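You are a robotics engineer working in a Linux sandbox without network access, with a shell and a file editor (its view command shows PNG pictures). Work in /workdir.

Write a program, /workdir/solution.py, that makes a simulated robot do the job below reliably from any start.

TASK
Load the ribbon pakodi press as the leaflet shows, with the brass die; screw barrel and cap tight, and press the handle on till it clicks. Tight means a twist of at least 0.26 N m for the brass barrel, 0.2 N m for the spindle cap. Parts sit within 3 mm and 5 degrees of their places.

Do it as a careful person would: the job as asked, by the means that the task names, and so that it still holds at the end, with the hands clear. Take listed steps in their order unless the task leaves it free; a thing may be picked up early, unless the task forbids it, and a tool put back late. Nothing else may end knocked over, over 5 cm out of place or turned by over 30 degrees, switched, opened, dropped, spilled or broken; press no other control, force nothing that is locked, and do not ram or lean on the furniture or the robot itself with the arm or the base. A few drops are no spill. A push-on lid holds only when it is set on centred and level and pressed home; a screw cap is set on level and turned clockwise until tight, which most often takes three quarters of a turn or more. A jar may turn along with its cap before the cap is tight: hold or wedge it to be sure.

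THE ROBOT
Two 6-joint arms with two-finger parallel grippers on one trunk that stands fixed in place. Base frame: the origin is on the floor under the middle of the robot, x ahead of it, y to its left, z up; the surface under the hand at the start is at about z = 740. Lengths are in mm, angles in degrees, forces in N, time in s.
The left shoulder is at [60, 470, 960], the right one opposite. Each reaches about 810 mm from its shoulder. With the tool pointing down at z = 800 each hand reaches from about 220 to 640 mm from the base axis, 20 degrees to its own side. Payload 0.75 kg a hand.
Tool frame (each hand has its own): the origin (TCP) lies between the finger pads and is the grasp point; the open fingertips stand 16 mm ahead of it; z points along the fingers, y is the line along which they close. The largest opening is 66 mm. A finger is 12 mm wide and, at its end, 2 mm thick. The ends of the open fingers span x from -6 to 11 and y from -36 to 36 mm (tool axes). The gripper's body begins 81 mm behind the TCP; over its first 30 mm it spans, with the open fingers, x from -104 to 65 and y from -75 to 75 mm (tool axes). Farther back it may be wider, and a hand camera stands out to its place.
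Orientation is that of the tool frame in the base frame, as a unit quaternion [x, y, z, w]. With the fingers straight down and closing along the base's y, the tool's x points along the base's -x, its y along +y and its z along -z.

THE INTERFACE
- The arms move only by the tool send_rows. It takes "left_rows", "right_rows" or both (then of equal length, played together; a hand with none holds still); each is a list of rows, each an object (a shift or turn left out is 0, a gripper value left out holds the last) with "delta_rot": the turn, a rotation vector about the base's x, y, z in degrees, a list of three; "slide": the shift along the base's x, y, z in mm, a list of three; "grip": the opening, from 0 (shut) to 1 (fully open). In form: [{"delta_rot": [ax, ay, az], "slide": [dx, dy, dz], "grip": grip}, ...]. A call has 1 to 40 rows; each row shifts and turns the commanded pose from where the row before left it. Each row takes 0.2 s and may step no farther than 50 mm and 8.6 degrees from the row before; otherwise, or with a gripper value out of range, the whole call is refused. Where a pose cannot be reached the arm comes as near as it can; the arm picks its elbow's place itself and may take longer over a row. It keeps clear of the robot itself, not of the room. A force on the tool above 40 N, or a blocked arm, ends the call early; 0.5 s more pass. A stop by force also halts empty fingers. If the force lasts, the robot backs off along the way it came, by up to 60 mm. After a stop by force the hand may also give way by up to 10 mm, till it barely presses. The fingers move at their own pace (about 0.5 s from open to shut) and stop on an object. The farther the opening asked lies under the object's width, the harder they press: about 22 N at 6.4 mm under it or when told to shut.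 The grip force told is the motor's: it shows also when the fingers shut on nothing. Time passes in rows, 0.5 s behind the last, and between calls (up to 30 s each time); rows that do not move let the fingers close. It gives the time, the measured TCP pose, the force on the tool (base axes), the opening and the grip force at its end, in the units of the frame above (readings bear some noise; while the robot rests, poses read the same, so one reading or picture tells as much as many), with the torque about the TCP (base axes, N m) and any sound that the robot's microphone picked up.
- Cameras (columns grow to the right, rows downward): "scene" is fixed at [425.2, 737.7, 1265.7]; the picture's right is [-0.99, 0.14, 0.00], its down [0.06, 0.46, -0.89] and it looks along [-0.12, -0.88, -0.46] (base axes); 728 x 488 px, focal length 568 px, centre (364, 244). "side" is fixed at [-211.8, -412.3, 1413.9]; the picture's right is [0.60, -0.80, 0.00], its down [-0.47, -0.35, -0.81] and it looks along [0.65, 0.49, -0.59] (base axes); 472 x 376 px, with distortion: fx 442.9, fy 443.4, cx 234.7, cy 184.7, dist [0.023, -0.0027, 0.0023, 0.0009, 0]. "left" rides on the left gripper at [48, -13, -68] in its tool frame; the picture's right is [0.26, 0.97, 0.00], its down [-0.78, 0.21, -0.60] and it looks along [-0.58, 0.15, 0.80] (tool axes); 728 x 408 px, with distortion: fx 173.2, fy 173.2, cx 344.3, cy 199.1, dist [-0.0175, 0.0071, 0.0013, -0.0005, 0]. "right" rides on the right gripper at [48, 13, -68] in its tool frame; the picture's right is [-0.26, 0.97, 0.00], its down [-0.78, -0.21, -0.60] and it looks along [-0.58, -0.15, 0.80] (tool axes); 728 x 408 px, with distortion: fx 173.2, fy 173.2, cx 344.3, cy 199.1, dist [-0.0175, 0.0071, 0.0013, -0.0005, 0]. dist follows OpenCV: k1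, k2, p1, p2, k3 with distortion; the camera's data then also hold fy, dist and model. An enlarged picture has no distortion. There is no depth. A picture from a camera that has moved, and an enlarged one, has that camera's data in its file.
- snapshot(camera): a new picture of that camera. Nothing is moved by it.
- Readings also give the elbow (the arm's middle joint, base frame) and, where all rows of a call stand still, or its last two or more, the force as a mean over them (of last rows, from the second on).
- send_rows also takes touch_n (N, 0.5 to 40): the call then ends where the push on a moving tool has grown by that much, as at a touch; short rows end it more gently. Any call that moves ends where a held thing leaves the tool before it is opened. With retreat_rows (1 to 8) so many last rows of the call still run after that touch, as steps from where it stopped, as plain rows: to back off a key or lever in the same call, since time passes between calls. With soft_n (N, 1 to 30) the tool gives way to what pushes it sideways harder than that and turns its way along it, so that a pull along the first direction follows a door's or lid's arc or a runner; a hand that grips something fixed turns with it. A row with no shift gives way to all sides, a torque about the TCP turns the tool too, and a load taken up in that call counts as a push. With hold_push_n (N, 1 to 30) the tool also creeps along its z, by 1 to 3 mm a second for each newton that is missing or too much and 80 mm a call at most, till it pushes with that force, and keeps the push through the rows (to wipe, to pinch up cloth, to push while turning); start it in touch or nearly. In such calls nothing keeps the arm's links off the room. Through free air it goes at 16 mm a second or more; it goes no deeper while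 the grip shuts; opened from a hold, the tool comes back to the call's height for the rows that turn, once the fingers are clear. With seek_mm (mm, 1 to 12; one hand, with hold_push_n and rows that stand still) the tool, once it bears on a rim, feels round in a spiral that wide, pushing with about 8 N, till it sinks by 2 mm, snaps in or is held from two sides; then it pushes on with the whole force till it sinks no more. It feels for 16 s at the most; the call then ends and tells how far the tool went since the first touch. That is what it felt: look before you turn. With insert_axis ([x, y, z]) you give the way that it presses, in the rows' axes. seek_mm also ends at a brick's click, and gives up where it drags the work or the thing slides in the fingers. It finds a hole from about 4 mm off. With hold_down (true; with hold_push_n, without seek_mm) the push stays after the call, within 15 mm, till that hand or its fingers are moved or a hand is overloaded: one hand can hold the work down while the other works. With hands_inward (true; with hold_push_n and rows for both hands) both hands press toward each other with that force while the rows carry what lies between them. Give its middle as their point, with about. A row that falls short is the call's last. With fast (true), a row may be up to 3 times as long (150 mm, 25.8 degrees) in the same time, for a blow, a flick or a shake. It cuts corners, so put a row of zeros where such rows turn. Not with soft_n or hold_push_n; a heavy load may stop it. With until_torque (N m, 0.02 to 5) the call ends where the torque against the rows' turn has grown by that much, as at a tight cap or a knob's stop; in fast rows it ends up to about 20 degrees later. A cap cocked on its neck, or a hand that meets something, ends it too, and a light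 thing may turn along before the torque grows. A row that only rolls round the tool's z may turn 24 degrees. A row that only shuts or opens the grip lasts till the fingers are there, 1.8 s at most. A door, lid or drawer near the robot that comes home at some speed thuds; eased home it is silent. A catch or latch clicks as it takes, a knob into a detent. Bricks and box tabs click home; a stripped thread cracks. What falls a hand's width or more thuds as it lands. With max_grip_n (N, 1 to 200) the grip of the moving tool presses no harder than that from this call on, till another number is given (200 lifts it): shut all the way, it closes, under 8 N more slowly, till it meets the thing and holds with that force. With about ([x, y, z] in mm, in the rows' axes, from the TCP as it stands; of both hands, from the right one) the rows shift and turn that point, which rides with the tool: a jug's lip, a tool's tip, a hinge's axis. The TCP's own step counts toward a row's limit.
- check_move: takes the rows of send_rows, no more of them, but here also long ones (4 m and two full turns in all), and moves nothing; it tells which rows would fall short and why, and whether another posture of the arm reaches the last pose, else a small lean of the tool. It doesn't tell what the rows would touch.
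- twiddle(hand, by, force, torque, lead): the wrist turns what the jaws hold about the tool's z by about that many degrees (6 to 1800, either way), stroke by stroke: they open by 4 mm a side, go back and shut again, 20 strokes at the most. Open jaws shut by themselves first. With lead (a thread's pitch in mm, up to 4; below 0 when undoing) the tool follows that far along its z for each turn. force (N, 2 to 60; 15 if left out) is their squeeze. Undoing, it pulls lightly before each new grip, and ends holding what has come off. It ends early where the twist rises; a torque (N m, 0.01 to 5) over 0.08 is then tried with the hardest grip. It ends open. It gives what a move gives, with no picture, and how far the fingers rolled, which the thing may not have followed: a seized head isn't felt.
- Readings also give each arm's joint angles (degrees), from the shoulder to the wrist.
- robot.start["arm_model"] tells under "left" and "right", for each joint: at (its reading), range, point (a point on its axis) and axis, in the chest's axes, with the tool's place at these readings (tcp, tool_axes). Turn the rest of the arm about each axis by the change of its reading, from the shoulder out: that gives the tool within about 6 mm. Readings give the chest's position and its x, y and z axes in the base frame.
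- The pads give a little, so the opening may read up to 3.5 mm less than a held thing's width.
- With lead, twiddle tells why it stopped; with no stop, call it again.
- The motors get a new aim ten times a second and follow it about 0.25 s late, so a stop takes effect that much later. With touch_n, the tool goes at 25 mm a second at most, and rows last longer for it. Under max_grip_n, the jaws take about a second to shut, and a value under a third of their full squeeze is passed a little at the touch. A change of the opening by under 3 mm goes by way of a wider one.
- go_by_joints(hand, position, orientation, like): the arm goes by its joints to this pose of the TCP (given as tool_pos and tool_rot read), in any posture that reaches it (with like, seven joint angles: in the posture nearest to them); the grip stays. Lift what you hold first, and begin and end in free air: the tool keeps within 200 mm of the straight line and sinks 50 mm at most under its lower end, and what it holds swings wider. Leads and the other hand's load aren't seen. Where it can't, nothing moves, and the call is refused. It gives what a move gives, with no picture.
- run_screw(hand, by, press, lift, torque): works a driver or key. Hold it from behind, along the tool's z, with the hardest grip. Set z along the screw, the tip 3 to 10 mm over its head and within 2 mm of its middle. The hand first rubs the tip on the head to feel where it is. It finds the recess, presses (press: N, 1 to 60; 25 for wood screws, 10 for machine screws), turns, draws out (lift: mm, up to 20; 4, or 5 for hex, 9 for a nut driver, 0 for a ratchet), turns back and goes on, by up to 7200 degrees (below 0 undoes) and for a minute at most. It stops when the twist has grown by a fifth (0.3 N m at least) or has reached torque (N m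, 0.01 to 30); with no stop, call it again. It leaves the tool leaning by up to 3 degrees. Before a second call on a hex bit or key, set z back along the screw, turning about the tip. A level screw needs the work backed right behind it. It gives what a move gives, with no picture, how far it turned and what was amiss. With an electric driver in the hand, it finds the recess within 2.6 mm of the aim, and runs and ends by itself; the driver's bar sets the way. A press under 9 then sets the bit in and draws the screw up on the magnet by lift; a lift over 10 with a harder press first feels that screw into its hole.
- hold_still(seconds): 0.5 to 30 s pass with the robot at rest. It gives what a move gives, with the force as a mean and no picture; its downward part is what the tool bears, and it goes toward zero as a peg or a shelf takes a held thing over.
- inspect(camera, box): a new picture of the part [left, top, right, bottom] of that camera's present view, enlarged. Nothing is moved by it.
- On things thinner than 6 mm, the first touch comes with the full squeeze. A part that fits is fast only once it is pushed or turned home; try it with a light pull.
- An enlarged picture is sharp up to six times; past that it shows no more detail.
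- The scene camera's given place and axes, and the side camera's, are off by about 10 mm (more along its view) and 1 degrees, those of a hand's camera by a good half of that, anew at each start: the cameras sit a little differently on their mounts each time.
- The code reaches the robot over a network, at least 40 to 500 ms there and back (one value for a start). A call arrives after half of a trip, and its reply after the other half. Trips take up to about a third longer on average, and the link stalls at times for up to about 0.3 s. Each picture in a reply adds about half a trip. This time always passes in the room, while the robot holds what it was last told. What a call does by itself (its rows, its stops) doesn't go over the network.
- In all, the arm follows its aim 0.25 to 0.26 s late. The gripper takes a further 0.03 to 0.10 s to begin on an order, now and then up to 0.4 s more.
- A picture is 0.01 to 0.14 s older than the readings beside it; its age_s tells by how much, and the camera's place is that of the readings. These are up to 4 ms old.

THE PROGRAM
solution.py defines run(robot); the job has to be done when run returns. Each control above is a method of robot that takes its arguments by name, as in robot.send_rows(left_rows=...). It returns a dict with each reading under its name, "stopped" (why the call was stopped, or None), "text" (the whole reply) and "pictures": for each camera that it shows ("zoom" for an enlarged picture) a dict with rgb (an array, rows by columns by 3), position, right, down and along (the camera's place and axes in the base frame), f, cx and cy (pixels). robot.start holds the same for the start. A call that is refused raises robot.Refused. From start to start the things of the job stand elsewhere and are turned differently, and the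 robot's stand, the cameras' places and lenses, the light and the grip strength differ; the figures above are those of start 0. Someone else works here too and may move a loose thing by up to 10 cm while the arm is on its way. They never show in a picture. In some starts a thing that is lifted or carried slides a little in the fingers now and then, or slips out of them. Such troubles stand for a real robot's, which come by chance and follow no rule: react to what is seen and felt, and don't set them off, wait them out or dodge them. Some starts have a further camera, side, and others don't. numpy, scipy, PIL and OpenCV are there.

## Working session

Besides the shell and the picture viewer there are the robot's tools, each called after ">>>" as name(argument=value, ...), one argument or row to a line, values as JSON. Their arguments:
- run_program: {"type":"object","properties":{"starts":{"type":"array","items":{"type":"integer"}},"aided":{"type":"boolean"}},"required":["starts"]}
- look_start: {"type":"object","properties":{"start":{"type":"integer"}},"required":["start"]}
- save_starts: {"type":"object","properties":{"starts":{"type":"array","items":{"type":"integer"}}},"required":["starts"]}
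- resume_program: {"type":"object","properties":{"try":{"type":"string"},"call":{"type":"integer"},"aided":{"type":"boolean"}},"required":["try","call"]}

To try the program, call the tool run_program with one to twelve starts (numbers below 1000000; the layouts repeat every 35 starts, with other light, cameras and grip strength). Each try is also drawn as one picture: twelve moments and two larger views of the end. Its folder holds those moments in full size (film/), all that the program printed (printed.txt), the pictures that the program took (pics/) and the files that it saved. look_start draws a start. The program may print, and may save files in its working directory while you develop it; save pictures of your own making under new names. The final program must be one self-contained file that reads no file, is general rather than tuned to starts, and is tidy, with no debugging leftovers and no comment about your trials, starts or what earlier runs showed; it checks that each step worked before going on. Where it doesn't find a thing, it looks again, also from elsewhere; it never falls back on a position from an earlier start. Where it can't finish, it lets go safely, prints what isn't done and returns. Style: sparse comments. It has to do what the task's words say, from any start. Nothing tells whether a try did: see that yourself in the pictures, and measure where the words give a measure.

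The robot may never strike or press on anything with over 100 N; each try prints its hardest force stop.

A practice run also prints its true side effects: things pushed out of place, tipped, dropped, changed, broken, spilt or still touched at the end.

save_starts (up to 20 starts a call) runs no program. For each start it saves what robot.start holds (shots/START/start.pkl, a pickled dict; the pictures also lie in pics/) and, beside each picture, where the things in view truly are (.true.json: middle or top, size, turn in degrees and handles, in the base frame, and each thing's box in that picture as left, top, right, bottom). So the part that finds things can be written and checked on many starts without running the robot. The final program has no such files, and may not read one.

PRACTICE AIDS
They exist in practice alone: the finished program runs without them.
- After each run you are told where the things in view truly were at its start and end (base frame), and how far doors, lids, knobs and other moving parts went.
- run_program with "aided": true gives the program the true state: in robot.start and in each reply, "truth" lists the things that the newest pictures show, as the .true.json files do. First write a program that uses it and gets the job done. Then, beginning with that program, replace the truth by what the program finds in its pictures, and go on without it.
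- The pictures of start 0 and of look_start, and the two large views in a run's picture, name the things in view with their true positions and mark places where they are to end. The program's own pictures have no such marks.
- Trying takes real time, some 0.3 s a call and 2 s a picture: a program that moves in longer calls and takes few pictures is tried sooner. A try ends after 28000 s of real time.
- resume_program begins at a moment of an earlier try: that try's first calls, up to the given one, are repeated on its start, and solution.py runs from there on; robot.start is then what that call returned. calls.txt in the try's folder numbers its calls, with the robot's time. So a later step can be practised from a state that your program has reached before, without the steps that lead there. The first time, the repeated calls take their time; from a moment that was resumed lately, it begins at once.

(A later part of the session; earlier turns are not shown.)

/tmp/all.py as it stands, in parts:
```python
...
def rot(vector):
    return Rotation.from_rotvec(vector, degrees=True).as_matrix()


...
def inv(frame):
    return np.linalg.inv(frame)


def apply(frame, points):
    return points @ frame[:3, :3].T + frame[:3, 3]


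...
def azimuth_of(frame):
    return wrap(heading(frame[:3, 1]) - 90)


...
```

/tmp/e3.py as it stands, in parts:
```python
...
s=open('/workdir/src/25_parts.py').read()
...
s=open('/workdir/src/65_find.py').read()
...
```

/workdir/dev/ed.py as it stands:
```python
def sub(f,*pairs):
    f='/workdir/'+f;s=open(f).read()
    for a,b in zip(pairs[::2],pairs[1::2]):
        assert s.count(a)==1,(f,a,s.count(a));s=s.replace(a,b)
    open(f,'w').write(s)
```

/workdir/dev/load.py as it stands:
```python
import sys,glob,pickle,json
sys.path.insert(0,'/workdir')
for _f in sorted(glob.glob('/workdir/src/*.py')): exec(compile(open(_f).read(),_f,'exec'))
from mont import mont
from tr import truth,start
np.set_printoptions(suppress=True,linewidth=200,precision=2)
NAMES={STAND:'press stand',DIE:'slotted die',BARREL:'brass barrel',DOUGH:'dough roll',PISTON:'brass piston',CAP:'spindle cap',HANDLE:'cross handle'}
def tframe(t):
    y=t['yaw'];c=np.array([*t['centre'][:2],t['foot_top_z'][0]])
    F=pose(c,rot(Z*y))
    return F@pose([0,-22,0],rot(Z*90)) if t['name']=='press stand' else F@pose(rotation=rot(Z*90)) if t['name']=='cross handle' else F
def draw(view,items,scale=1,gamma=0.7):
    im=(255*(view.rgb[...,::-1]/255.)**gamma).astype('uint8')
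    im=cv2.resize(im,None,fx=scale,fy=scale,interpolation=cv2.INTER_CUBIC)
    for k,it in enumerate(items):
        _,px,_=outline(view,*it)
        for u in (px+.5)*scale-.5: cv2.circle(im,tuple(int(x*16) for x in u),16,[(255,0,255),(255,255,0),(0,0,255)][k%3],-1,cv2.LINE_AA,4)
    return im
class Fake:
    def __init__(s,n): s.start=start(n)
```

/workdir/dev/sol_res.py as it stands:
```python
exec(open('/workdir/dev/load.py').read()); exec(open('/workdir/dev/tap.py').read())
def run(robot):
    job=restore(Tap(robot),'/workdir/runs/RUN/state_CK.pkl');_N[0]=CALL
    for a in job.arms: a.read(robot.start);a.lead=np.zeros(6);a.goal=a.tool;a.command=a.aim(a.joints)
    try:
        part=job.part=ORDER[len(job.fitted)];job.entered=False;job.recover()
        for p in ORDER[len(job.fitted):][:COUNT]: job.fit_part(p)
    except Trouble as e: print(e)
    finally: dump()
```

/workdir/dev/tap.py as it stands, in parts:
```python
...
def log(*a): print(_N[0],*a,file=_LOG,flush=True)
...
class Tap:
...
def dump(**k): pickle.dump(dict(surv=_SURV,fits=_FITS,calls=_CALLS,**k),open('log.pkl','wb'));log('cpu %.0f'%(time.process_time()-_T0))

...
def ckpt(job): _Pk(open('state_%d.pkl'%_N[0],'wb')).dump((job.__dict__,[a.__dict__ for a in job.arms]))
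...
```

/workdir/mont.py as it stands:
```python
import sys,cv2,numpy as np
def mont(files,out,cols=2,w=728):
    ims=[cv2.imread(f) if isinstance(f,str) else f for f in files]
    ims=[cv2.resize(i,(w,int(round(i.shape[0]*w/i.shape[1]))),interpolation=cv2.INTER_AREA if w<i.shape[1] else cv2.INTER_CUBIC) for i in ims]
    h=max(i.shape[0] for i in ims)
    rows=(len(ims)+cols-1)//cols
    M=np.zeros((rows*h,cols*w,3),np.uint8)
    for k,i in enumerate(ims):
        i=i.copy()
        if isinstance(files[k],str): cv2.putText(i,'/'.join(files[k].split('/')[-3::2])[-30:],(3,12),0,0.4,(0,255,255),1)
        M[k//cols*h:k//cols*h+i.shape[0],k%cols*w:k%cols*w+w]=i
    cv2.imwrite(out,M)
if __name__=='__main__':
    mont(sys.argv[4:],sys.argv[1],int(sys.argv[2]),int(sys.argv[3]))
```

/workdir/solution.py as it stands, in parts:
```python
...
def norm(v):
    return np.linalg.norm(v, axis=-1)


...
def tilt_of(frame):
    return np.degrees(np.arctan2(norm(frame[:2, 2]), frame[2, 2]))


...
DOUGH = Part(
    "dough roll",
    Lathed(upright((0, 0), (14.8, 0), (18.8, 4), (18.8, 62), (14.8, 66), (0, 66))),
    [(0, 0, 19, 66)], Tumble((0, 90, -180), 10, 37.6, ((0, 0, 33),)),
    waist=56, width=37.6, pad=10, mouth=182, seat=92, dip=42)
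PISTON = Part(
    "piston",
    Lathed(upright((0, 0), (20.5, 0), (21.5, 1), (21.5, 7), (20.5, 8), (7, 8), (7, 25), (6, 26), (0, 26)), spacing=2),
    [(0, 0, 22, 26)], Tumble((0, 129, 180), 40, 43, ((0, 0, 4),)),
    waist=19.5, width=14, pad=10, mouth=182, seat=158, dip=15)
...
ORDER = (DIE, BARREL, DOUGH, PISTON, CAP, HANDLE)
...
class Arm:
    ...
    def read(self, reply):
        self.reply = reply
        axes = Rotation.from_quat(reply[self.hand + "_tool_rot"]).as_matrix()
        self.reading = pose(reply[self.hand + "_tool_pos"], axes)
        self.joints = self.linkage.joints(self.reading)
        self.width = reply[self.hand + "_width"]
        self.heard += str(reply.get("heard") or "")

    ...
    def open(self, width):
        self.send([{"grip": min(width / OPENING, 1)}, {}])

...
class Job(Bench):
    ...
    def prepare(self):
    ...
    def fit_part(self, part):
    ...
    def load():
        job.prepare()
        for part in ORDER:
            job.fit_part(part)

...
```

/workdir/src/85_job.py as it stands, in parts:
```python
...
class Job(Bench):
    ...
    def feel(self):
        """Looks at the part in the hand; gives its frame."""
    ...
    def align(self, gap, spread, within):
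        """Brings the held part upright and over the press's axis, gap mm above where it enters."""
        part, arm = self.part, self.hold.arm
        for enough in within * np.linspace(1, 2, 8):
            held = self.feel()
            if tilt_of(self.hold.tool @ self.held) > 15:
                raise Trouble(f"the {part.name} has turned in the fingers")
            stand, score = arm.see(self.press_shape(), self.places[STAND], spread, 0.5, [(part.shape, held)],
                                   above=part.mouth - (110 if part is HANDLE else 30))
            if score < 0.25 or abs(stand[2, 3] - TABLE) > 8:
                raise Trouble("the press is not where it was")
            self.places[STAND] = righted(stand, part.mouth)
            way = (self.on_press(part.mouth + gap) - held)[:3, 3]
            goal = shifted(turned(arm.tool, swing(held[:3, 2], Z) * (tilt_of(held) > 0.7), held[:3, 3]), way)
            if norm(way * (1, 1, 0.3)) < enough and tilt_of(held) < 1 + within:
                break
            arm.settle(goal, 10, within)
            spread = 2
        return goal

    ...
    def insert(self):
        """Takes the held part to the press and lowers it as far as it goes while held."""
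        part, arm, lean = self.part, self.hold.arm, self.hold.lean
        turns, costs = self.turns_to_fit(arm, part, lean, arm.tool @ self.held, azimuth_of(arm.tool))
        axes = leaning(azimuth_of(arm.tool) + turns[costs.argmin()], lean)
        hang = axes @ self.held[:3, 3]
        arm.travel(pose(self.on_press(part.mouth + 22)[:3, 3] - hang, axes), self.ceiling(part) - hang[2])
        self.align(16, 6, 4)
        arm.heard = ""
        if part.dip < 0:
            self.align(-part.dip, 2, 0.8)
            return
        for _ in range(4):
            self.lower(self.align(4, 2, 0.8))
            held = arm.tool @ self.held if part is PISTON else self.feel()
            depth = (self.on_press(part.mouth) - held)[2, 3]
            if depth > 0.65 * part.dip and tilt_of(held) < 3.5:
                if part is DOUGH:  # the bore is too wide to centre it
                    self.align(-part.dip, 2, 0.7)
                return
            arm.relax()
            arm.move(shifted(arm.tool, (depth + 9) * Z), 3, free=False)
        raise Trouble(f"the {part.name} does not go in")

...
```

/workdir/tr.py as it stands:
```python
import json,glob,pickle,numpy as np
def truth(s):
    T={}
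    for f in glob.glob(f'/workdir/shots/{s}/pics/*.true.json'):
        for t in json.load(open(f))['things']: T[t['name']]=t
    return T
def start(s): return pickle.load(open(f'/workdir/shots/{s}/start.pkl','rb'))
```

>>> run_program(
  starts=[318,286,289,292,293,294,296,298,303,307,314,315],
)

```text
start 318: the program ran to its end; ended at 861 s after 676 calls; force stops 0; side effects: none; picture: runs/047_start318/film.png
truly, at the start (base frame, mm): press stand middle [276.0, -37.0, 791.0], turned 153.0 degrees; slotted die middle [236.0, 292.0, 768.0], turned -88.0 degrees; dough roll middle [348.0, 139.0, 773.0], turned -62.0 degrees; brass piston middle [429.0, -213.0, 753.0], turned -15.0 degrees; brass barrel middle [450.0, 184.0, 785.0], turned 100.0 degrees; spindle cap middle [315.0, -279.0, 792.0], turned -108.0 degrees; cross handle middle [459.0, -35.0, 753.0], turned -146.0 degrees; steel saucer middle [420.0, 310.0, 746.0], turned -90.0 degrees; sev die middle [239.0, 206.0, 768.0], turned -88.0 degrees; die rest middle [238.0, 249.0, 753.0], turned -88.0 degrees; leaflet middle [645.0, 36.0, 873.0], turned -88.0 degrees
truly, at the end (base frame, mm): press stand middle [277.0, -37.0, 791.0], turned 152.0 degrees; slotted die middle [288.0, -18.0, 830.0], turned -88.0 degrees; dough roll middle [287.0, -15.0, 865.0], turned -54.0 degrees; brass piston middle [288.0, -18.0, 911.0], turned 3.0 degrees; brass barrel middle [288.0, -18.0, 877.0], turned 55.0 degrees; spindle cap middle [288.0, -18.0, 962.0], turned 54.0 degrees; cross handle middle [288.0, -18.0, 1013.0], turned -88.0 degrees; steel saucer middle [420.0, 310.0, 746.0], turned -90.0 degrees; die rest middle [238.0, 249.0, 753.0], turned -88.0 degrees; sev die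 middle [239.0, 206.0, 768.0], turned -88.0 degrees
The press is loaded.

start 286: the program ran to its end; ended at 828 s after 694 calls; force stops 0; side effects: none; picture: runs/047_start286/film.png
truly, at the start (base frame, mm): press stand middle [492.0, -31.0, 791.0], turned 177.0 degrees; slotted die middle [387.0, 207.0, 768.0], turned -82.0 degrees; dough roll middle [298.0, 12.0, 773.0], turned 20.0 degrees; brass piston middle [525.0, -300.0, 753.0], turned -95.0 degrees; brass barrel middle [508.0, 109.0, 785.0], turned 93.0 degrees; spindle cap middle [515.0, -188.0, 792.0], turned 99.0 degrees; cross handle middle [352.0, -193.0, 753.0], turned -158.0 degrees; sev die middle [399.0, 122.0, 768.0], turned -82.0 degrees; die rest middle [393.0, 164.0, 753.0], turned -82.0 degrees; steel saucer middle [520.0, 260.0, 746.0], turned -90.0 degrees
truly, at the end (base frame, mm): press stand middle [491.0, -30.0, 791.0], turned 175.0 degrees; slotted die middle [493.0, -8.0, 830.0], turned -124.0 degrees; dough roll middle [494.0, -10.0, 865.0], turned 67.0 degrees; brass piston middle [493.0, -9.0, 911.0], turned -95.0 degrees; brass barrel middle [493.0, -9.0, 877.0], turned 97.0 degrees; spindle cap middle [493.0, -9.0, 962.0], turned 54.0 degrees; cross handle middle [493.0, -9.0, 1013.0], turned -124.0 degrees; steel saucer middle [520.0, 260.0, 746.0], turned -90.0 degrees; die rest middle [393.0, 164.0, 753.0], turned -82.0 degrees; sev die middle [399.0, 122.0, 768.0], turned -82.0 degrees
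The press is loaded.

start 289: the program ran to its end; ended at 1214 s after 927 calls; force stops 0; side effects: none; picture: runs/047_start289/film.png
truly, at the start (base frame, mm): press stand middle [483.0, 88.0, 791.0], turned 172.0 degrees; slotted die middle [301.0, 247.0, 768.0], turned -103.0 degrees; dough roll middle [514.0, 244.0, 773.0], turned -48.0 degrees; brass piston middle [263.0, 35.0, 753.0], turned 168.0 degrees; brass barrel middle [336.0, 14.0, 785.0], turned -94.0 degrees; spindle cap middle [530.0, -129.0, 792.0], turned 49.0 degrees; cross handle middle [332.0, -116.0, 753.0], turned -160.0 degrees; sev die middle [282.0, 164.0, 768.0], turned -103.0 degrees; die rest middle [292.0, 205.0, 753.0], turned -103.0 degrees; steel saucer middle [547.0, 306.0, 746.0], turned -66.0 degrees; leaflet middle [711.0, 1.0, 873.0], turned -92.0 degrees
truly, at the end (base frame, mm): press stand middle [481.0, 93.0, 791.0], turned 173.0 degrees; slotted die middle [484.0, 115.0, 830.0], turned -67.0 degrees; dough roll middle [483.0, 116.0, 865.0], turned -48.0 degrees; brass piston middle [483.0, 115.0, 911.0], turned -162.0 degrees; brass barrel middle [484.0, 115.0, 877.0], turned -90.0 degrees; spindle cap middle [484.0, 115.0, 962.0], turned 36.0 degrees; cross handle middle [484.0, 115.0, 1013.0], turned -66.0 degrees; steel saucer middle [547.0, 306.0, 746.0], turned -66.0 degrees; die rest middle [292.0, 205.0, 753.0], turned -103.0 degrees; sev die middle [282.0, 164.0, 768.0], turned -103.0 degrees
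Fitting the piston: the piston is not where it was.
The press is loaded.

start 292: the program ran to its end; ended at 971 s after 869 calls; force stops 0; side effects: none; picture: runs/047_start292/film.png
truly, at the start (base frame, mm): press stand middle [500.0, -43.0, 791.0], turned -17.0 degrees; slotted die middle [367.0, 217.0, 768.0], turned -104.0 degrees; dough roll middle [493.0, 106.0, 773.0], turned 69.0 degrees; brass piston middle [632.0, -224.0, 753.0], turned 64.0 degrees; brass barrel middle [635.0, 402.0, 785.0], turned -80.0 degrees; spindle cap middle [488.0, -234.0, 792.0], turned -107.0 degrees; cross handle middle [372.0, -275.0, 753.0], turned 127.0 degrees; sev die middle [346.0, 134.0, 768.0], turned -104.0 degrees; die rest middle [356.0, 175.0, 753.0], turned -104.0 degrees; steel saucer middle [520.0, 310.0, 746.0], turned -90.0 degrees
truly, at the end (base frame, mm): press stand middle [499.0, -41.0, 791.0], turned -20.0 degrees; slotted die middle [492.0, -62.0, 830.0], turned -85.0 degrees; dough roll middle [493.0, -62.0, 865.0], turned 82.0 degrees; brass piston middle [492.0, -61.0, 911.0], turned 10.0 degrees; brass barrel middle [491.0, -62.0, 877.0], turned -103.0 degrees; spindle cap middle [491.0, -62.0, 962.0], turned -138.0 degrees; cross handle middle [491.0, -62.0, 1013.0], turned -76.0 degrees; steel saucer middle [520.0, 310.0, 746.0], turned -90.0 degrees; die rest middle [356.0, 175.0, 753.0], turned -104.0 degrees; sev die middle [346.0, 134.0, 768.0], turned -104.0 degrees
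Fitting the dough roll: the dough roll is not where it was.
The press is loaded.

start 293: the program ran to its end; ended at 1113 s after 697 calls; force stops 0; side effects: none; picture: runs/047_start293/film.png
truly, at the start (base frame, mm): press stand middle [427.0, 31.0, 791.0], turned -150.0 degrees; slotted die middle [342.0, 371.0, 768.0], turned -100.0 degrees; dough roll middle [566.0, 279.0, 773.0], turned -152.0 degrees; brass piston middle [534.0, -225.0, 753.0], turned -88.0 degrees; brass barrel middle [460.0, 241.0, 785.0], turned 30.0 degrees; spindle cap middle [393.0, -292.0, 792.0], turned -117.0 degrees; cross handle middle [371.0, -179.0, 753.0], turned -142.0 degrees; sev die middle [328.0, 286.0, 768.0], turned -100.0 degrees; die rest middle [335.0, 328.0, 753.0], turned -100.0 degrees; steel saucer middle [470.0, 360.0, 746.0], turned -90.0 degrees
truly, at the end (base frame, mm): press stand middle [427.0, 31.0, 791.0], turned -150.0 degrees; slotted die middle [418.0, 50.0, 830.0], turned 90.0 degrees; dough roll middle [415.0, 50.0, 865.0], turned 178.0 degrees; brass piston middle [416.0, 49.0, 911.0], turned -80.0 degrees; brass barrel middle [417.0, 50.0, 877.0], turned -124.0 degrees; spindle cap middle [417.0, 50.0, 962.0], turned -163.0 degrees; cross handle middle [417.0, 50.0, 1013.0], turned -90.0 degrees; sev die middle [328.0, 286.0, 768.0], turned -100.0 degrees; steel saucer middle [470.0, 360.0, 746.0], turned -90.0 degrees; die rest middle [335.0, 328.0, 753.0], turned -100.0 degrees
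The press is loaded.

start 294: the program ran to its end; ended at 1040 s after 852 calls; force stops 0; side effects: none; picture: runs/047_start294/film.png
truly, at the start (base frame, mm): press stand middle [595.0, 1.0, 791.0], turned -82.0 degrees; slotted die middle [378.0, 252.0, 768.0], turned -83.0 degrees; dough roll middle [409.0, 340.0, 773.0], turned -57.0 degrees; brass piston middle [373.0, -16.0, 753.0], turned 161.0 degrees; brass barrel middle [514.0, 185.0, 785.0], turned 23.0 degrees; spindle cap middle [647.0, -212.0, 792.0], turned 175.0 degrees; cross handle middle [566.0, -334.0, 753.0], turned -126.0 degrees; sev die middle [388.0, 167.0, 768.0], turned -83.0 degrees; die rest middle [383.0, 209.0, 753.0], turned -83.0 degrees; steel saucer middle [570.0, 310.0, 746.0], turned -90.0 degrees
truly, at the end (base frame, mm): press stand middle [593.0, -1.0, 791.0], turned -85.0 degrees; slotted die middle [572.0, -2.0, 830.0], turned -146.0 degrees; dough roll middle [571.0, -2.0, 865.0], turned -151.0 degrees; brass piston middle [570.0, -3.0, 911.0], turned 111.0 degrees; brass barrel middle [571.0, -3.0, 877.0], turned 39.0 degrees; spindle cap middle [571.0, -3.0, 962.0], turned -155.0 degrees; cross handle middle [571.0, -3.0, 1013.0], turned -145.0 degrees; die rest middle [383.0, 209.0, 753.0], turned -83.0 degrees; steel saucer middle [570.0, 310.0, 746.0], turned -90.0 degrees; sev die middle [388.0, 167.0, 768.0], turned -83.0 degrees
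The press is loaded.

start 296: the program ran to its end; ended at 1015 s after 777 calls; force stops 0; side effects: none; picture: runs/047_start296/film.png
truly, at the start (base frame, mm): press stand middle [334.0, -140.0, 791.0], turned -122.0 degrees; slotted die middle [277.0, 234.0, 768.0], turned -92.0 degrees; dough roll middle [327.0, 325.0, 773.0], turned 30.0 degrees; brass piston middle [499.0, -414.0, 753.0], turned 16.0 degrees; brass barrel middle [365.0, 92.0, 785.0], turned -70.0 degrees; spindle cap middle [351.0, -317.0, 792.0], turned 99.0 degrees; cross handle middle [245.0, -368.0, 753.0], turned 21.0 degrees; sev die middle [273.0, 148.0, 768.0], turned -92.0 degrees; die rest middle [275.0, 191.0, 753.0], turned -92.0 degrees; steel saucer middle [420.0, 210.0, 746.0], turned -90.0 degrees
truly, at the end (base frame, mm): press stand middle [328.0, -139.0, 791.0], turned -127.0 degrees; slotted die middle [310.0, -125.0, 830.0], turned -10.0 degrees; dough roll middle [311.0, -128.0, 865.0], turned -96.0 degrees; brass piston middle [311.0, -125.0, 911.0], turned 64.0 degrees; brass barrel middle [311.0, -126.0, 877.0], turned -165.0 degrees; spindle cap middle [311.0, -126.0, 962.0], turned -46.0 degrees; cross handle middle [311.0, -126.0, 1013.0], turned 173.0 degrees; steel saucer middle [420.0, 210.0, 746.0], turned -90.0 degrees; empty tin middle [560.0, 610.0, 763.0], turned -90.0 degrees; die rest middle [275.0, 191.0, 753.0], turned -92.0 degrees; sev die middle [273.0, 148.0, 768.0], turned -92.0 degrees
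The press is loaded.

start 298: the program ran to its end; ended at 978 s after 813 calls; force stops 0; side effects: none; picture: runs/047_start298/film.png
truly, at the start (base frame, mm): press stand middle [514.0, -74.0, 791.0], turned -88.0 degrees; slotted die middle [376.0, 257.0, 768.0], turned -93.0 degrees; dough roll middle [463.0, 106.0, 773.0], turned -103.0 degrees; brass piston middle [622.0, -268.0, 753.0], turned 55.0 degrees; brass barrel middle [572.0, 103.0, 785.0], turned 165.0 degrees; spindle cap middle [346.0, -66.0, 792.0], turned 177.0 degrees; cross handle middle [402.0, -250.0, 753.0], turned -92.0 degrees; sev die middle [372.0, 171.0, 768.0], turned -93.0 degrees; die rest middle [374.0, 214.0, 753.0], turned -93.0 degrees; steel saucer middle [520.0, 260.0, 746.0], turned -90.0 degrees; leaflet middle [755.0, 36.0, 873.0], turned -93.0 degrees
truly, at the end (base frame, mm): press stand middle [512.0, -75.0, 791.0], turned -90.0 degrees; slotted die middle [491.0, -75.0, 830.0], turned -90.0 degrees; dough roll middle [491.0, -74.0, 865.0], turned -161.0 degrees; brass piston middle [491.0, -74.0, 911.0], turned 74.0 degrees; brass barrel middle [490.0, -75.0, 877.0], turned 165.0 degrees; spindle cap middle [490.0, -75.0, 962.0], turned 156.0 degrees; cross handle middle [490.0, -75.0, 1013.0], turned -90.0 degrees; die rest middle [374.0, 214.0, 753.0], turned -93.0 degrees; steel saucer middle [520.0, 260.0, 746.0], turned -90.0 degrees; sev die middle [372.0, 171.0, 768.0], turned -93.0 degrees
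Fitting the handle: the handle is not where it was.
The press is loaded.

start 303: the program ran to its end; ended at 1378 s after 910 calls; force stops 0; side effects: none; picture: runs/047_start303/film.png
truly, at the start (base frame, mm): press stand middle [489.0, -6.0, 791.0], turned -78.0 degrees; slotted die middle [314.0, 186.0, 768.0], turned -90.0 degrees; dough roll middle [353.0, 0.0, 773.0], turned 79.0 degrees; brass piston middle [335.0, -93.0, 753.0], turned 145.0 degrees; brass barrel middle [581.0, 272.0, 785.0], turned 14.0 degrees; spindle cap middle [482.0, -243.0, 792.0], turned -17.0 degrees; cross handle middle [385.0, -362.0, 753.0], turned 12.0 degrees; sev die middle [314.0, 100.0, 768.0], turned -90.0 degrees; die rest middle [314.0, 143.0, 753.0], turned -90.0 degrees; steel saucer middle [470.0, 260.0, 746.0], turned -90.0 degrees
truly, at the end (base frame, mm): press stand middle [489.0, -6.0, 791.0], turned -80.0 degrees; slotted die middle [468.0, -9.0, 830.0], turned -80.0 degrees; dough roll middle [467.0, -11.0, 865.0], turned 70.0 degrees; brass piston middle [467.0, -9.0, 911.0], turned 111.0 degrees; brass barrel middle [467.0, -10.0, 877.0], turned -30.0 degrees; spindle cap middle [467.0, -10.0, 962.0], turned 8.0 degrees; cross handle middle [467.0, -10.0, 1013.0], turned -81.0 degrees; steel saucer middle [470.0, 260.0, 746.0], turned -90.0 degrees; die rest middle [314.0, 143.0, 753.0], turned -90.0 degrees
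The press is loaded.

start 307: the program ran to its end; ended at 1149 s after 951 calls; force stops 0; side effects: none; picture: runs/047_start307/film.png
truly, at the start (base frame, mm): press stand middle [396.0, 53.0, 791.0], turned 105.0 degrees; slotted die middle [364.0, 384.0, 768.0], turned -97.0 degrees; dough roll middle [546.0, 245.0, 773.0], turned 56.0 degrees; brass piston middle [549.0, -181.0, 753.0], turned -106.0 degrees; brass barrel middle [555.0, 114.0, 785.0], turned -170.0 degrees; spindle cap middle [569.0, -12.0, 792.0], turned -135.0 degrees; cross handle middle [366.0, -124.0, 753.0], turned 42.0 degrees; sev die middle [353.0, 299.0, 768.0], turned -97.0 degrees; die rest middle [359.0, 342.0, 753.0], turned -97.0 degrees
truly, at the end (base frame, mm): press stand middle [394.0, 53.0, 791.0], turned 102.0 degrees; slotted die middle [415.0, 58.0, 830.0], turned -137.0 degrees; dough roll middle [416.0, 59.0, 865.0], turned 27.0 degrees; brass piston middle [414.0, 58.0, 911.0], turned -8.0 degrees; brass barrel middle [415.0, 58.0, 877.0], turned -120.0 degrees; spindle cap middle [415.0, 58.0, 962.0], turned -129.0 degrees; cross handle middle [415.0, 58.0, 1013.0], turned 44.0 degrees; sev die middle [353.0, 299.0, 768.0], turned -97.0 degrees; die rest middle [359.0, 342.0, 753.0], turned -97.0 degrees; steel saucer middle [520.0, 410.0, 746.0], turned -90.0 degrees
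Fitting the brass die: the left arm was stopped: stopped in row 7 (left hand): the held thing left the tool; the commanded pose is now the measured one.
Fitting the brass die: the left arm was stopped: stopped in row 7 (left hand): the held thing left the tool; the commanded pose is now the measured one.
The press is loaded.

start 314: the program ran to its end; ended at 1301 s after 1078 calls; force stops 0; side effects: none; picture: runs/047_start314/film.png
truly, at the start (base frame, mm): press stand middle [573.0, -60.0, 791.0], turned 79.0 degrees; slotted die middle [427.0, 323.0, 768.0], turned -92.0 degrees; dough roll middle [563.0, 406.0, 773.0], turned 124.0 degrees; brass piston middle [358.0, -121.0, 753.0], turned -12.0 degrees; brass barrel middle [542.0, 118.0, 785.0], turned 136.0 degrees; spindle cap middle [400.0, 73.0, 792.0], turned 28.0 degrees; cross handle middle [384.0, -256.0, 753.0], turned -112.0 degrees; sev die middle [424.0, 237.0, 768.0], turned -92.0 degrees; die rest middle [425.0, 280.0, 753.0], turned -92.0 degrees
truly, at the end (base frame, mm): press stand middle [573.0, -61.0, 791.0], turned 78.0 degrees; slotted die middle [594.0, -65.0, 830.0], turned 19.0 degrees; dough roll middle [594.0, -65.0, 865.0], turned 66.0 degrees; brass piston middle [594.0, -66.0, 911.0], turned -119.0 degrees; brass barrel middle [595.0, -65.0, 877.0], turned 153.0 degrees; spindle cap middle [595.0, -65.0, 962.0], turned -8.0 degrees; cross handle middle [595.0, -65.0, 1013.0], turned -161.0 degrees; die rest middle [425.0, 280.0, 753.0], turned -92.0 degrees; sev die middle [424.0, 237.0, 768.0], turned -92.0 degrees; steel saucer middle [570.0, 310.0, 746.0], turned -90.0 degrees
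Fitting the barrel: the barrel is not where it was.
The press is loaded.

start 315: the program ran to its end; ended at 927 s after 812 calls; force stops 0; side effects: none; picture: runs/047_start315/film.png
truly, at the start (base frame, mm): press stand middle [456.0, -56.0, 791.0], turned 86.0 degrees; slotted die middle [317.0, 261.0, 768.0], turned -101.0 degrees; dough roll middle [265.0, 46.0, 773.0], turned 101.0 degrees; brass piston middle [302.0, -153.0, 753.0], turned -23.0 degrees; brass barrel middle [499.0, 125.0, 785.0], turned 45.0 degrees; spindle cap middle [500.0, -205.0, 792.0], turned 3.0 degrees; cross handle middle [380.0, -299.0, 753.0], turned 170.0 degrees; sev die middle [300.0, 177.0, 768.0], turned -101.0 degrees; die rest middle [309.0, 219.0, 753.0], turned -101.0 degrees; steel saucer middle [470.0, 260.0, 746.0], turned -90.0 degrees; leaflet middle [711.0, -145.0, 873.0], turned -105.0 degrees
truly, at the end (base frame, mm): press stand middle [455.0, -54.0, 791.0], turned 85.0 degrees; slotted die middle [476.0, -56.0, 830.0], turned -95.0 degrees; dough roll middle [477.0, -57.0, 865.0], turned -174.0 degrees; brass piston middle [477.0, -55.0, 911.0], turned -58.0 degrees; brass barrel middle [477.0, -56.0, 877.0], turned -70.0 degrees; spindle cap middle [477.0, -56.0, 962.0], turned -79.0 degrees; cross handle middle [477.0, -56.0, 1013.0], turned -90.0 degrees; steel saucer middle [470.0, 260.0, 746.0], turned -90.0 degrees; die rest middle [309.0, 219.0, 753.0], turned -101.0 degrees; sev die middle [300.0, 177.0, 768.0], turned -101.0 degrees; empty tin middle [610.0, 660.0, 763.0], turned -90.0 degrees
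Fitting the dough roll: the dough roll is not where it was.
The press is loaded.
```

```bash
cd /workdir; cat > dev/sol_dough.py <<'EOF'
exec(open('/workdir/dev/load.py').read()); exec(open('/workdir/dev/tap.py').read())
def tr(job,tag):
    T={t['name']:t for t in job.arms[0].robot.snapshot(camera=job.hold.arm.hand).get('truth') or []}
    log('## T',tag,[(n[:6],T[n]['centre'],T[n].get('size')) for n in ('dough roll','brass barrel') if n in T])
_rel=Job.release
def rel(s,rise):
    if s.part is DOUGH: ckpt(s);tr(s,'before')
    _rel(s,rise)
    if s.part is DOUGH: tr(s,'after')
Job.release=rel
def run(robot):
    job=Job(Tap(robot))
    try:
        job.prepare()
        for p in ORDER[:3]: job.fit_part(p)
    except Trouble as e: print(e)
    finally: dump()
EOF
cp dev/sol_dough.py solution.py
```

```text
(no output)
```

>>> run_program(
  starts=[318],
  aided=true,
)

```text
start 318: the program ran to its end; ended at 494 s after 404 calls; force stops 0; side effects: none; picture: runs/048_start318/film.png
truly, at the start (base frame, mm): press stand middle [276.0, -37.0, 791.0], turned 153.0 degrees; slotted die middle [236.0, 292.0, 768.0], turned -88.0 degrees; dough roll middle [348.0, 139.0, 773.0], turned -62.0 degrees; brass piston middle [429.0, -213.0, 753.0], turned -15.0 degrees; brass barrel middle [450.0, 184.0, 785.0], turned 100.0 degrees; spindle cap middle [315.0, -279.0, 792.0], turned -108.0 degrees; cross handle middle [459.0, -35.0, 753.0], turned -146.0 degrees; steel saucer middle [420.0, 310.0, 746.0], turned -90.0 degrees; sev die middle [239.0, 206.0, 768.0], turned -88.0 degrees; die rest middle [238.0, 249.0, 753.0], turned -88.0 degrees; leaflet middle [645.0, 36.0, 873.0], turned -88.0 degrees
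truly, at the end (base frame, mm): press stand middle [276.0, -35.0, 791.0], turned 154.0 degrees; slotted die middle [286.0, -15.0, 830.0], turned -89.0 degrees; dough roll middle [286.0, -13.0, 865.0], turned -51.0 degrees; brass piston middle [429.0, -213.0, 753.0], turned -15.0 degrees; brass barrel middle [286.0, -15.0, 877.0], turned -89.0 degrees; spindle cap middle [315.0, -279.0, 792.0], turned -108.0 degrees; cross handle middle [459.0, -35.0, 753.0], turned -146.0 degrees; sev die middle [239.0, 206.0, 768.0], turned -88.0 degrees; die rest middle [238.0, 249.0, 753.0], turned -88.0 degrees; leaflet middle [645.0, 36.0, 873.0], turned -88.0 degrees; steel saucer middle [420.0, 310.0, 746.0], turned -90.0 degrees
```

```bash
cd /workdir; cp dev/final_v047.py solution.py; tail -32 runs/048_start318/log.txt | sed -E "s/ F -?[0-9]+ -?[0-9]+ -?[0-9]+ M [^w]*/ /" | cut -c1-150; ls runs/048_start318/state*
```

```text
376 ## pick [<left lean 40 side 0 cam -0.6 az -130 w 37 cost 0.02>] -> None 
377 l t470 n15 p 289.5 -10.8 1026.2 az -119.4 err 0.3 -1.0 2.0 / 0.1 -0.6 -0.1 w 32.7 3.9 
378 l t471 n2 p 291.2 -8.6 1009.3 az -118.9 err 2.1 1.2 0.1 / 0.0 -0.2 0.3 w 32.7 3.6 
379 fit dough roll 0.57 at 289.5 -11.4 942.6 d 0.2 0.5 0.1 tilt 0.2 0.4 yaw 22.5
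380 fit Lathed 0.55 at 287.1 -13.6 737.1 d 0.1 -0.5 -1.3 tilt -0.1 0.2 yaw 3.9
381 fit dough roll 0.54 at 289.6 -11.1 942.6 d 0.1 0.3 0.0 tilt 0.3 0.3 yaw 26.8
382 fit Lathed 0.55 at 287.2 -13.8 737.4 d -0.5 -0.5 0.3 tilt -0.1 0.2 yaw 3.9
383 l t474 n3 p 290.2 -11.0 991.9 az -118.5 err 0.8 -0.0 1.8 / -0.1 0.1 0.4 w 32.7 4.1 
384 l t475 n2 p 288.6 -11.3 990.0 az -119.1 err -0.8 -0.4 -0.1 / -0.3 -0.2 -0.2 w 32.7 3.3 
385 l t476 n2 p 288.8 -11.1 989.8 az -119.2 err -0.6 -0.2 -0.3 / -0.2 -0.3 -0.3 w 32.7 3.4 
386 fit dough roll 0.59 at 287.5 -13.9 923.2 d -0.0 -0.1 0.0 tilt -0.0 0.0 yaw 30.6
387 fit Lathed 0.54 at 286.6 -13.8 737.0 d -1.2 -0.4 -0.4 tilt -0.1 0.2 yaw 3.9
388 l t479 n6 p 289.2 -10.8 975.8 az -118.8 err 0.5 -0.1 -0.9 / 0.4 0.3 0.4 w 32.7 3.3 
389 l t482 n14 p 290.1 -10.5 939.5 az -118.8 err 1.1 -0.3 -1.1 / 0.4 0.0 0.4 w 32.7 3.3 
390 fit dough roll 0.69 at 288.7 -14.8 872.6 d -0.1 -1.9 -0.2 tilt -0.5 -0.1 yaw 32.0
391 fit dough roll 0.69 at 288.6 -14.9 872.6 d -0.0 -0.2 -0.1 tilt -0.5 -0.1 yaw 32.6
392 fit Lathed 0.42 at 286.5 -14.2 737.4 d -0.8 -0.8 0.4 tilt -0.2 0.3 yaw 3.9
393 l t485 n2 p 288.7 -8.8 940.6 az -118.7 err -0.1 0.4 -3.7 / 0.7 0.4 0.1 w 32.7 3.1 
394 l t486 n2 p 288.9 -9.9 946.2 az -118.8 err 0.1 -0.7 1.8 / 0.1 -0.1 -0.0 w 32.7 3.5 
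395 l t487 n2 p 287.8 -9.7 944.5 az -118.9 err -0.9 -0.6 0.2 / -0.1 0.1 -0.1 w 32.7 3.3 
396 l t488 n2 p 288.5 -9.1 944.6 az -118.7 err -0.3 0.0 0.3 / 0.0 0.1 0.1 w 32.7 3.9 
397 fit dough roll 0.67 at 286.9 -13.4 877.7 d -0.0 0.1 0.0 tilt -0.4 -0.0 yaw 33.5
398 fit Lathed 0.43 at 286.7 -14.0 737.1 d -0.6 -0.4 -0.3 tilt -0.2 0.2 yaw 3.9
398 ## insert [] -> None 
399 ## T before [('dough ', [286.0, -13.0, 913.0], [38.0, 38.0, 66.0]), ('brass ', [286.0, -15.0, 877.0], [56.0, 56.0, 90.0])]
400 l t490 n2 p 288.4 -8.6 944.7 az -118.8 err -0.1 0.5 0.0 / 0.0 0.2 -0.0 w 46.7 0.0 
401 l t492 n4 p 289.5 -6.7 975.5 az -118.7 err 1.1 1.8 0.9 / -0.0 0.0 0.1 w 46.7 0.0 
402 ## T after [('dough ', [286.0, -13.0, 865.0], [38.0, 38.0, 66.0]), ('brass ', [286.0, -15.0, 877.0], [56.0, 56.0, 90.0])]
403 l t494 n4 p 287.5 -14.5 978.0 az -119.8 err 0.2 -0.9 -1.1 / 0.3 0.2 0.2 w 46.7 0.1 
404 fit dough roll 0.59 at 286.8 -9.7 829.6 d -0.5 3.8 0.5 tilt 1.2 0.5 yaw 26.4
404 ## fit_part [dough roll] -> None 
404 cpu 28
runs/048_start318/state_158.pkl
runs/048_start318/state_185.pkl
runs/048_start318/state_364.pkl
runs/048_start318/state_398.pkl
```

```bash
cd /workdir; cat > /tmp/t8.py <<'EOF'
exec(open('/workdir/dev/load.py').read())
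for r in sorted(glob.glob('runs/03[2-4]*/log.pkl')+glob.glob('runs/04*/log.pkl')):
    L=pickle.load(open(r,'rb'));F=L['fits']
    D=[i for i,f in enumerate(F) if f['name']=='dough roll' and 25<f['screens'][-1][1]<38 and f['F'][2,3]>865]
    deep=[i for i in D if F[i]['F'][2,3]<890 and F[i+1]['name']=='Lathed']
    if not deep: continue
    i=deep[-1];j=[k for k in D if k<i and F[k]['F'][2,3]>915][-1]
    tool=F[i]['screens'][-1][2];ax=rot(azimuth_of(tool)*Z)
    axis=apply(F[i+1]['F'],175*Z);pre=tool@inv(F[j]['screens'][-1][2])@F[j]['F']
    T={}
    for c in L['calls']:
        if c[0]>F[i+1]['n'] and c[0]<F[i+1]['n']+9:
            for t in c[3].get('truth') or []: T[t['name']]=np.array(t['centre'])
    tr=((T['dough roll']-T['brass barrel'])@ax)[:2].round(1) if 'dough roll' in T else ''
    print(r[5:17],'deep',((apply(F[i]['F'],33*Z)-axis)@ax)[:2].round(1),'pre',((apply(pre,33*Z)-axis)@ax)[:2].round(1),'true',tr)
EOF
python3 /tmp/t8.py
```

```text
032_start212 deep [ 0.1 -0.6] pre [-0.4 -0.8] true 
032_start214 deep [-0.4 -0.5] pre [-0.8 -0.6] true 
032_start226 deep [-1.2  0.2] pre [-0.2  0.2] true 
032_start228 deep [ 0.2 -0.2] pre [ 0.1 -0.2] true 
032_start230 deep [-0.5 -0. ] pre [-0.6 -0.1] true 
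032_start232 deep [0.1 0.6] pre [-0.1  0.5] true 
032_start234 deep [-0.4 -0.1] pre [-1.3 -0.2] true 
032_start238 deep [-0.4 -0.1] pre [-0.2 -0.1] true 
033_start141 deep [-0.   0.3] pre [-0.5  0.3] true [-0.9 -0.4]
033_start145 deep [0.1 0. ] pre [-0.1  0.1] true [0. 0.]
033_start151 deep [0.3 0.8] pre [-1.5  0.6] true [0. 0.]
034_start143 deep [-0.1  0.6] pre [-1.2  0.3] true [-1.3  0.5]
034_start150 deep [-0.1 -0.4] pre [-0.5 -0.5] true [-1.2 -0.7]
034_start186 deep [0.4 0.6] pre [0.2 0.6] true [0.5 0.9]
034_start187 deep [0.6 0.3] pre [1.5 0.4] true [3.5 2.1]
040_start261 deep [-0.6 -0.3] pre [-0.2 -0.3] true [0. 0.]
043_start259 deep [0.8 0. ] pre [1.  0.1] true [0. 0.]
043_start263 deep [-0.   0.8] pre [-0.7  0.7] true [-1.5  1.6]
044_start269 deep [0.5 0.2] pre [-0.2  0.1] true 
048_start318 deep [-0.1 -0.5] pre [-1.6 -0.9] true [-1.8 -1. ]
```

```bash
cd /workdir; python3 - <<'EOF'
exec(open('dev/ed.py').read())
sub('src/85_job.py',
'''            held = self.feel()
            if tilt_of(self.hold.tool''','''            held = self.feel() if gap > 0 else arm.tool @ self.held
            if tilt_of(self.hold.tool''',
'''            held = arm.tool @ self.held if part is PISTON else self.feel()
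''','''            in_full_view = self.held
            held = arm.tool @ self.held if part is PISTON else self.feel()
''',
'''                if part is DOUGH:  # the bore is too wide to centre it
''','''                if part is DOUGH:  # the bore is too wide to centre it, and hides most of it
                    if norm((self.held - in_full_view)[:3, 3]) < 4:
                        self.held = in_full_view
''')
EOF
sed -e 's/RUN/048_start318/; s/CALL/364/; s/COUNT/1/; s/CK/364/; s/;job.recover()//' dev/sol_res.py > solution.py
```

```text
(no output)
```

>>> resume_program(
  try="048_start318",
  call=364,
)

```text
start 318: the program ran to its end; ended at 501 s after 45 calls; force stops 0; side effects: none; picture: runs/049_start318/film.png
truly, at the start (base frame, mm): press stand middle [276.0, -37.0, 791.0], turned 153.0 degrees; slotted die middle [236.0, 292.0, 768.0], turned -88.0 degrees; dough roll middle [348.0, 139.0, 773.0], turned -62.0 degrees; brass piston middle [429.0, -213.0, 753.0], turned -15.0 degrees; brass barrel middle [450.0, 184.0, 785.0], turned 100.0 degrees; spindle cap middle [315.0, -279.0, 792.0], turned -108.0 degrees; cross handle middle [459.0, -35.0, 753.0], turned -146.0 degrees; steel saucer middle [420.0, 310.0, 746.0], turned -90.0 degrees; sev die middle [239.0, 206.0, 768.0], turned -88.0 degrees; die rest middle [238.0, 249.0, 753.0], turned -88.0 degrees; leaflet middle [645.0, 36.0, 873.0], turned -88.0 degrees
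truly, at the end (base frame, mm): press stand middle [276.0, -35.0, 791.0], turned 154.0 degrees; slotted die middle [286.0, -15.0, 830.0], turned -89.0 degrees; dough roll middle [287.0, -15.0, 865.0], turned -51.0 degrees; brass piston middle [429.0, -213.0, 753.0], turned -15.0 degrees; brass barrel middle [286.0, -15.0, 877.0], turned -89.0 degrees; spindle cap middle [315.0, -279.0, 792.0], turned -108.0 degrees; cross handle middle [459.0, -35.0, 753.0], turned -146.0 degrees; sev die middle [239.0, 206.0, 768.0], turned -88.0 degrees; die rest middle [238.0, 249.0, 753.0], turned -88.0 degrees; leaflet middle [645.0, 36.0, 873.0], turned -88.0 degrees; steel saucer middle [420.0, 310.0, 746.0], turned -90.0 degrees
```

```bash
cd /workdir; cat src/*.py > solution.py; python3 -m py_compile solution.py && echo ok; awk 'length>120' solution.py | wc -l; cp solution.py dev/final_v050.py
```

```text
ok
0
```

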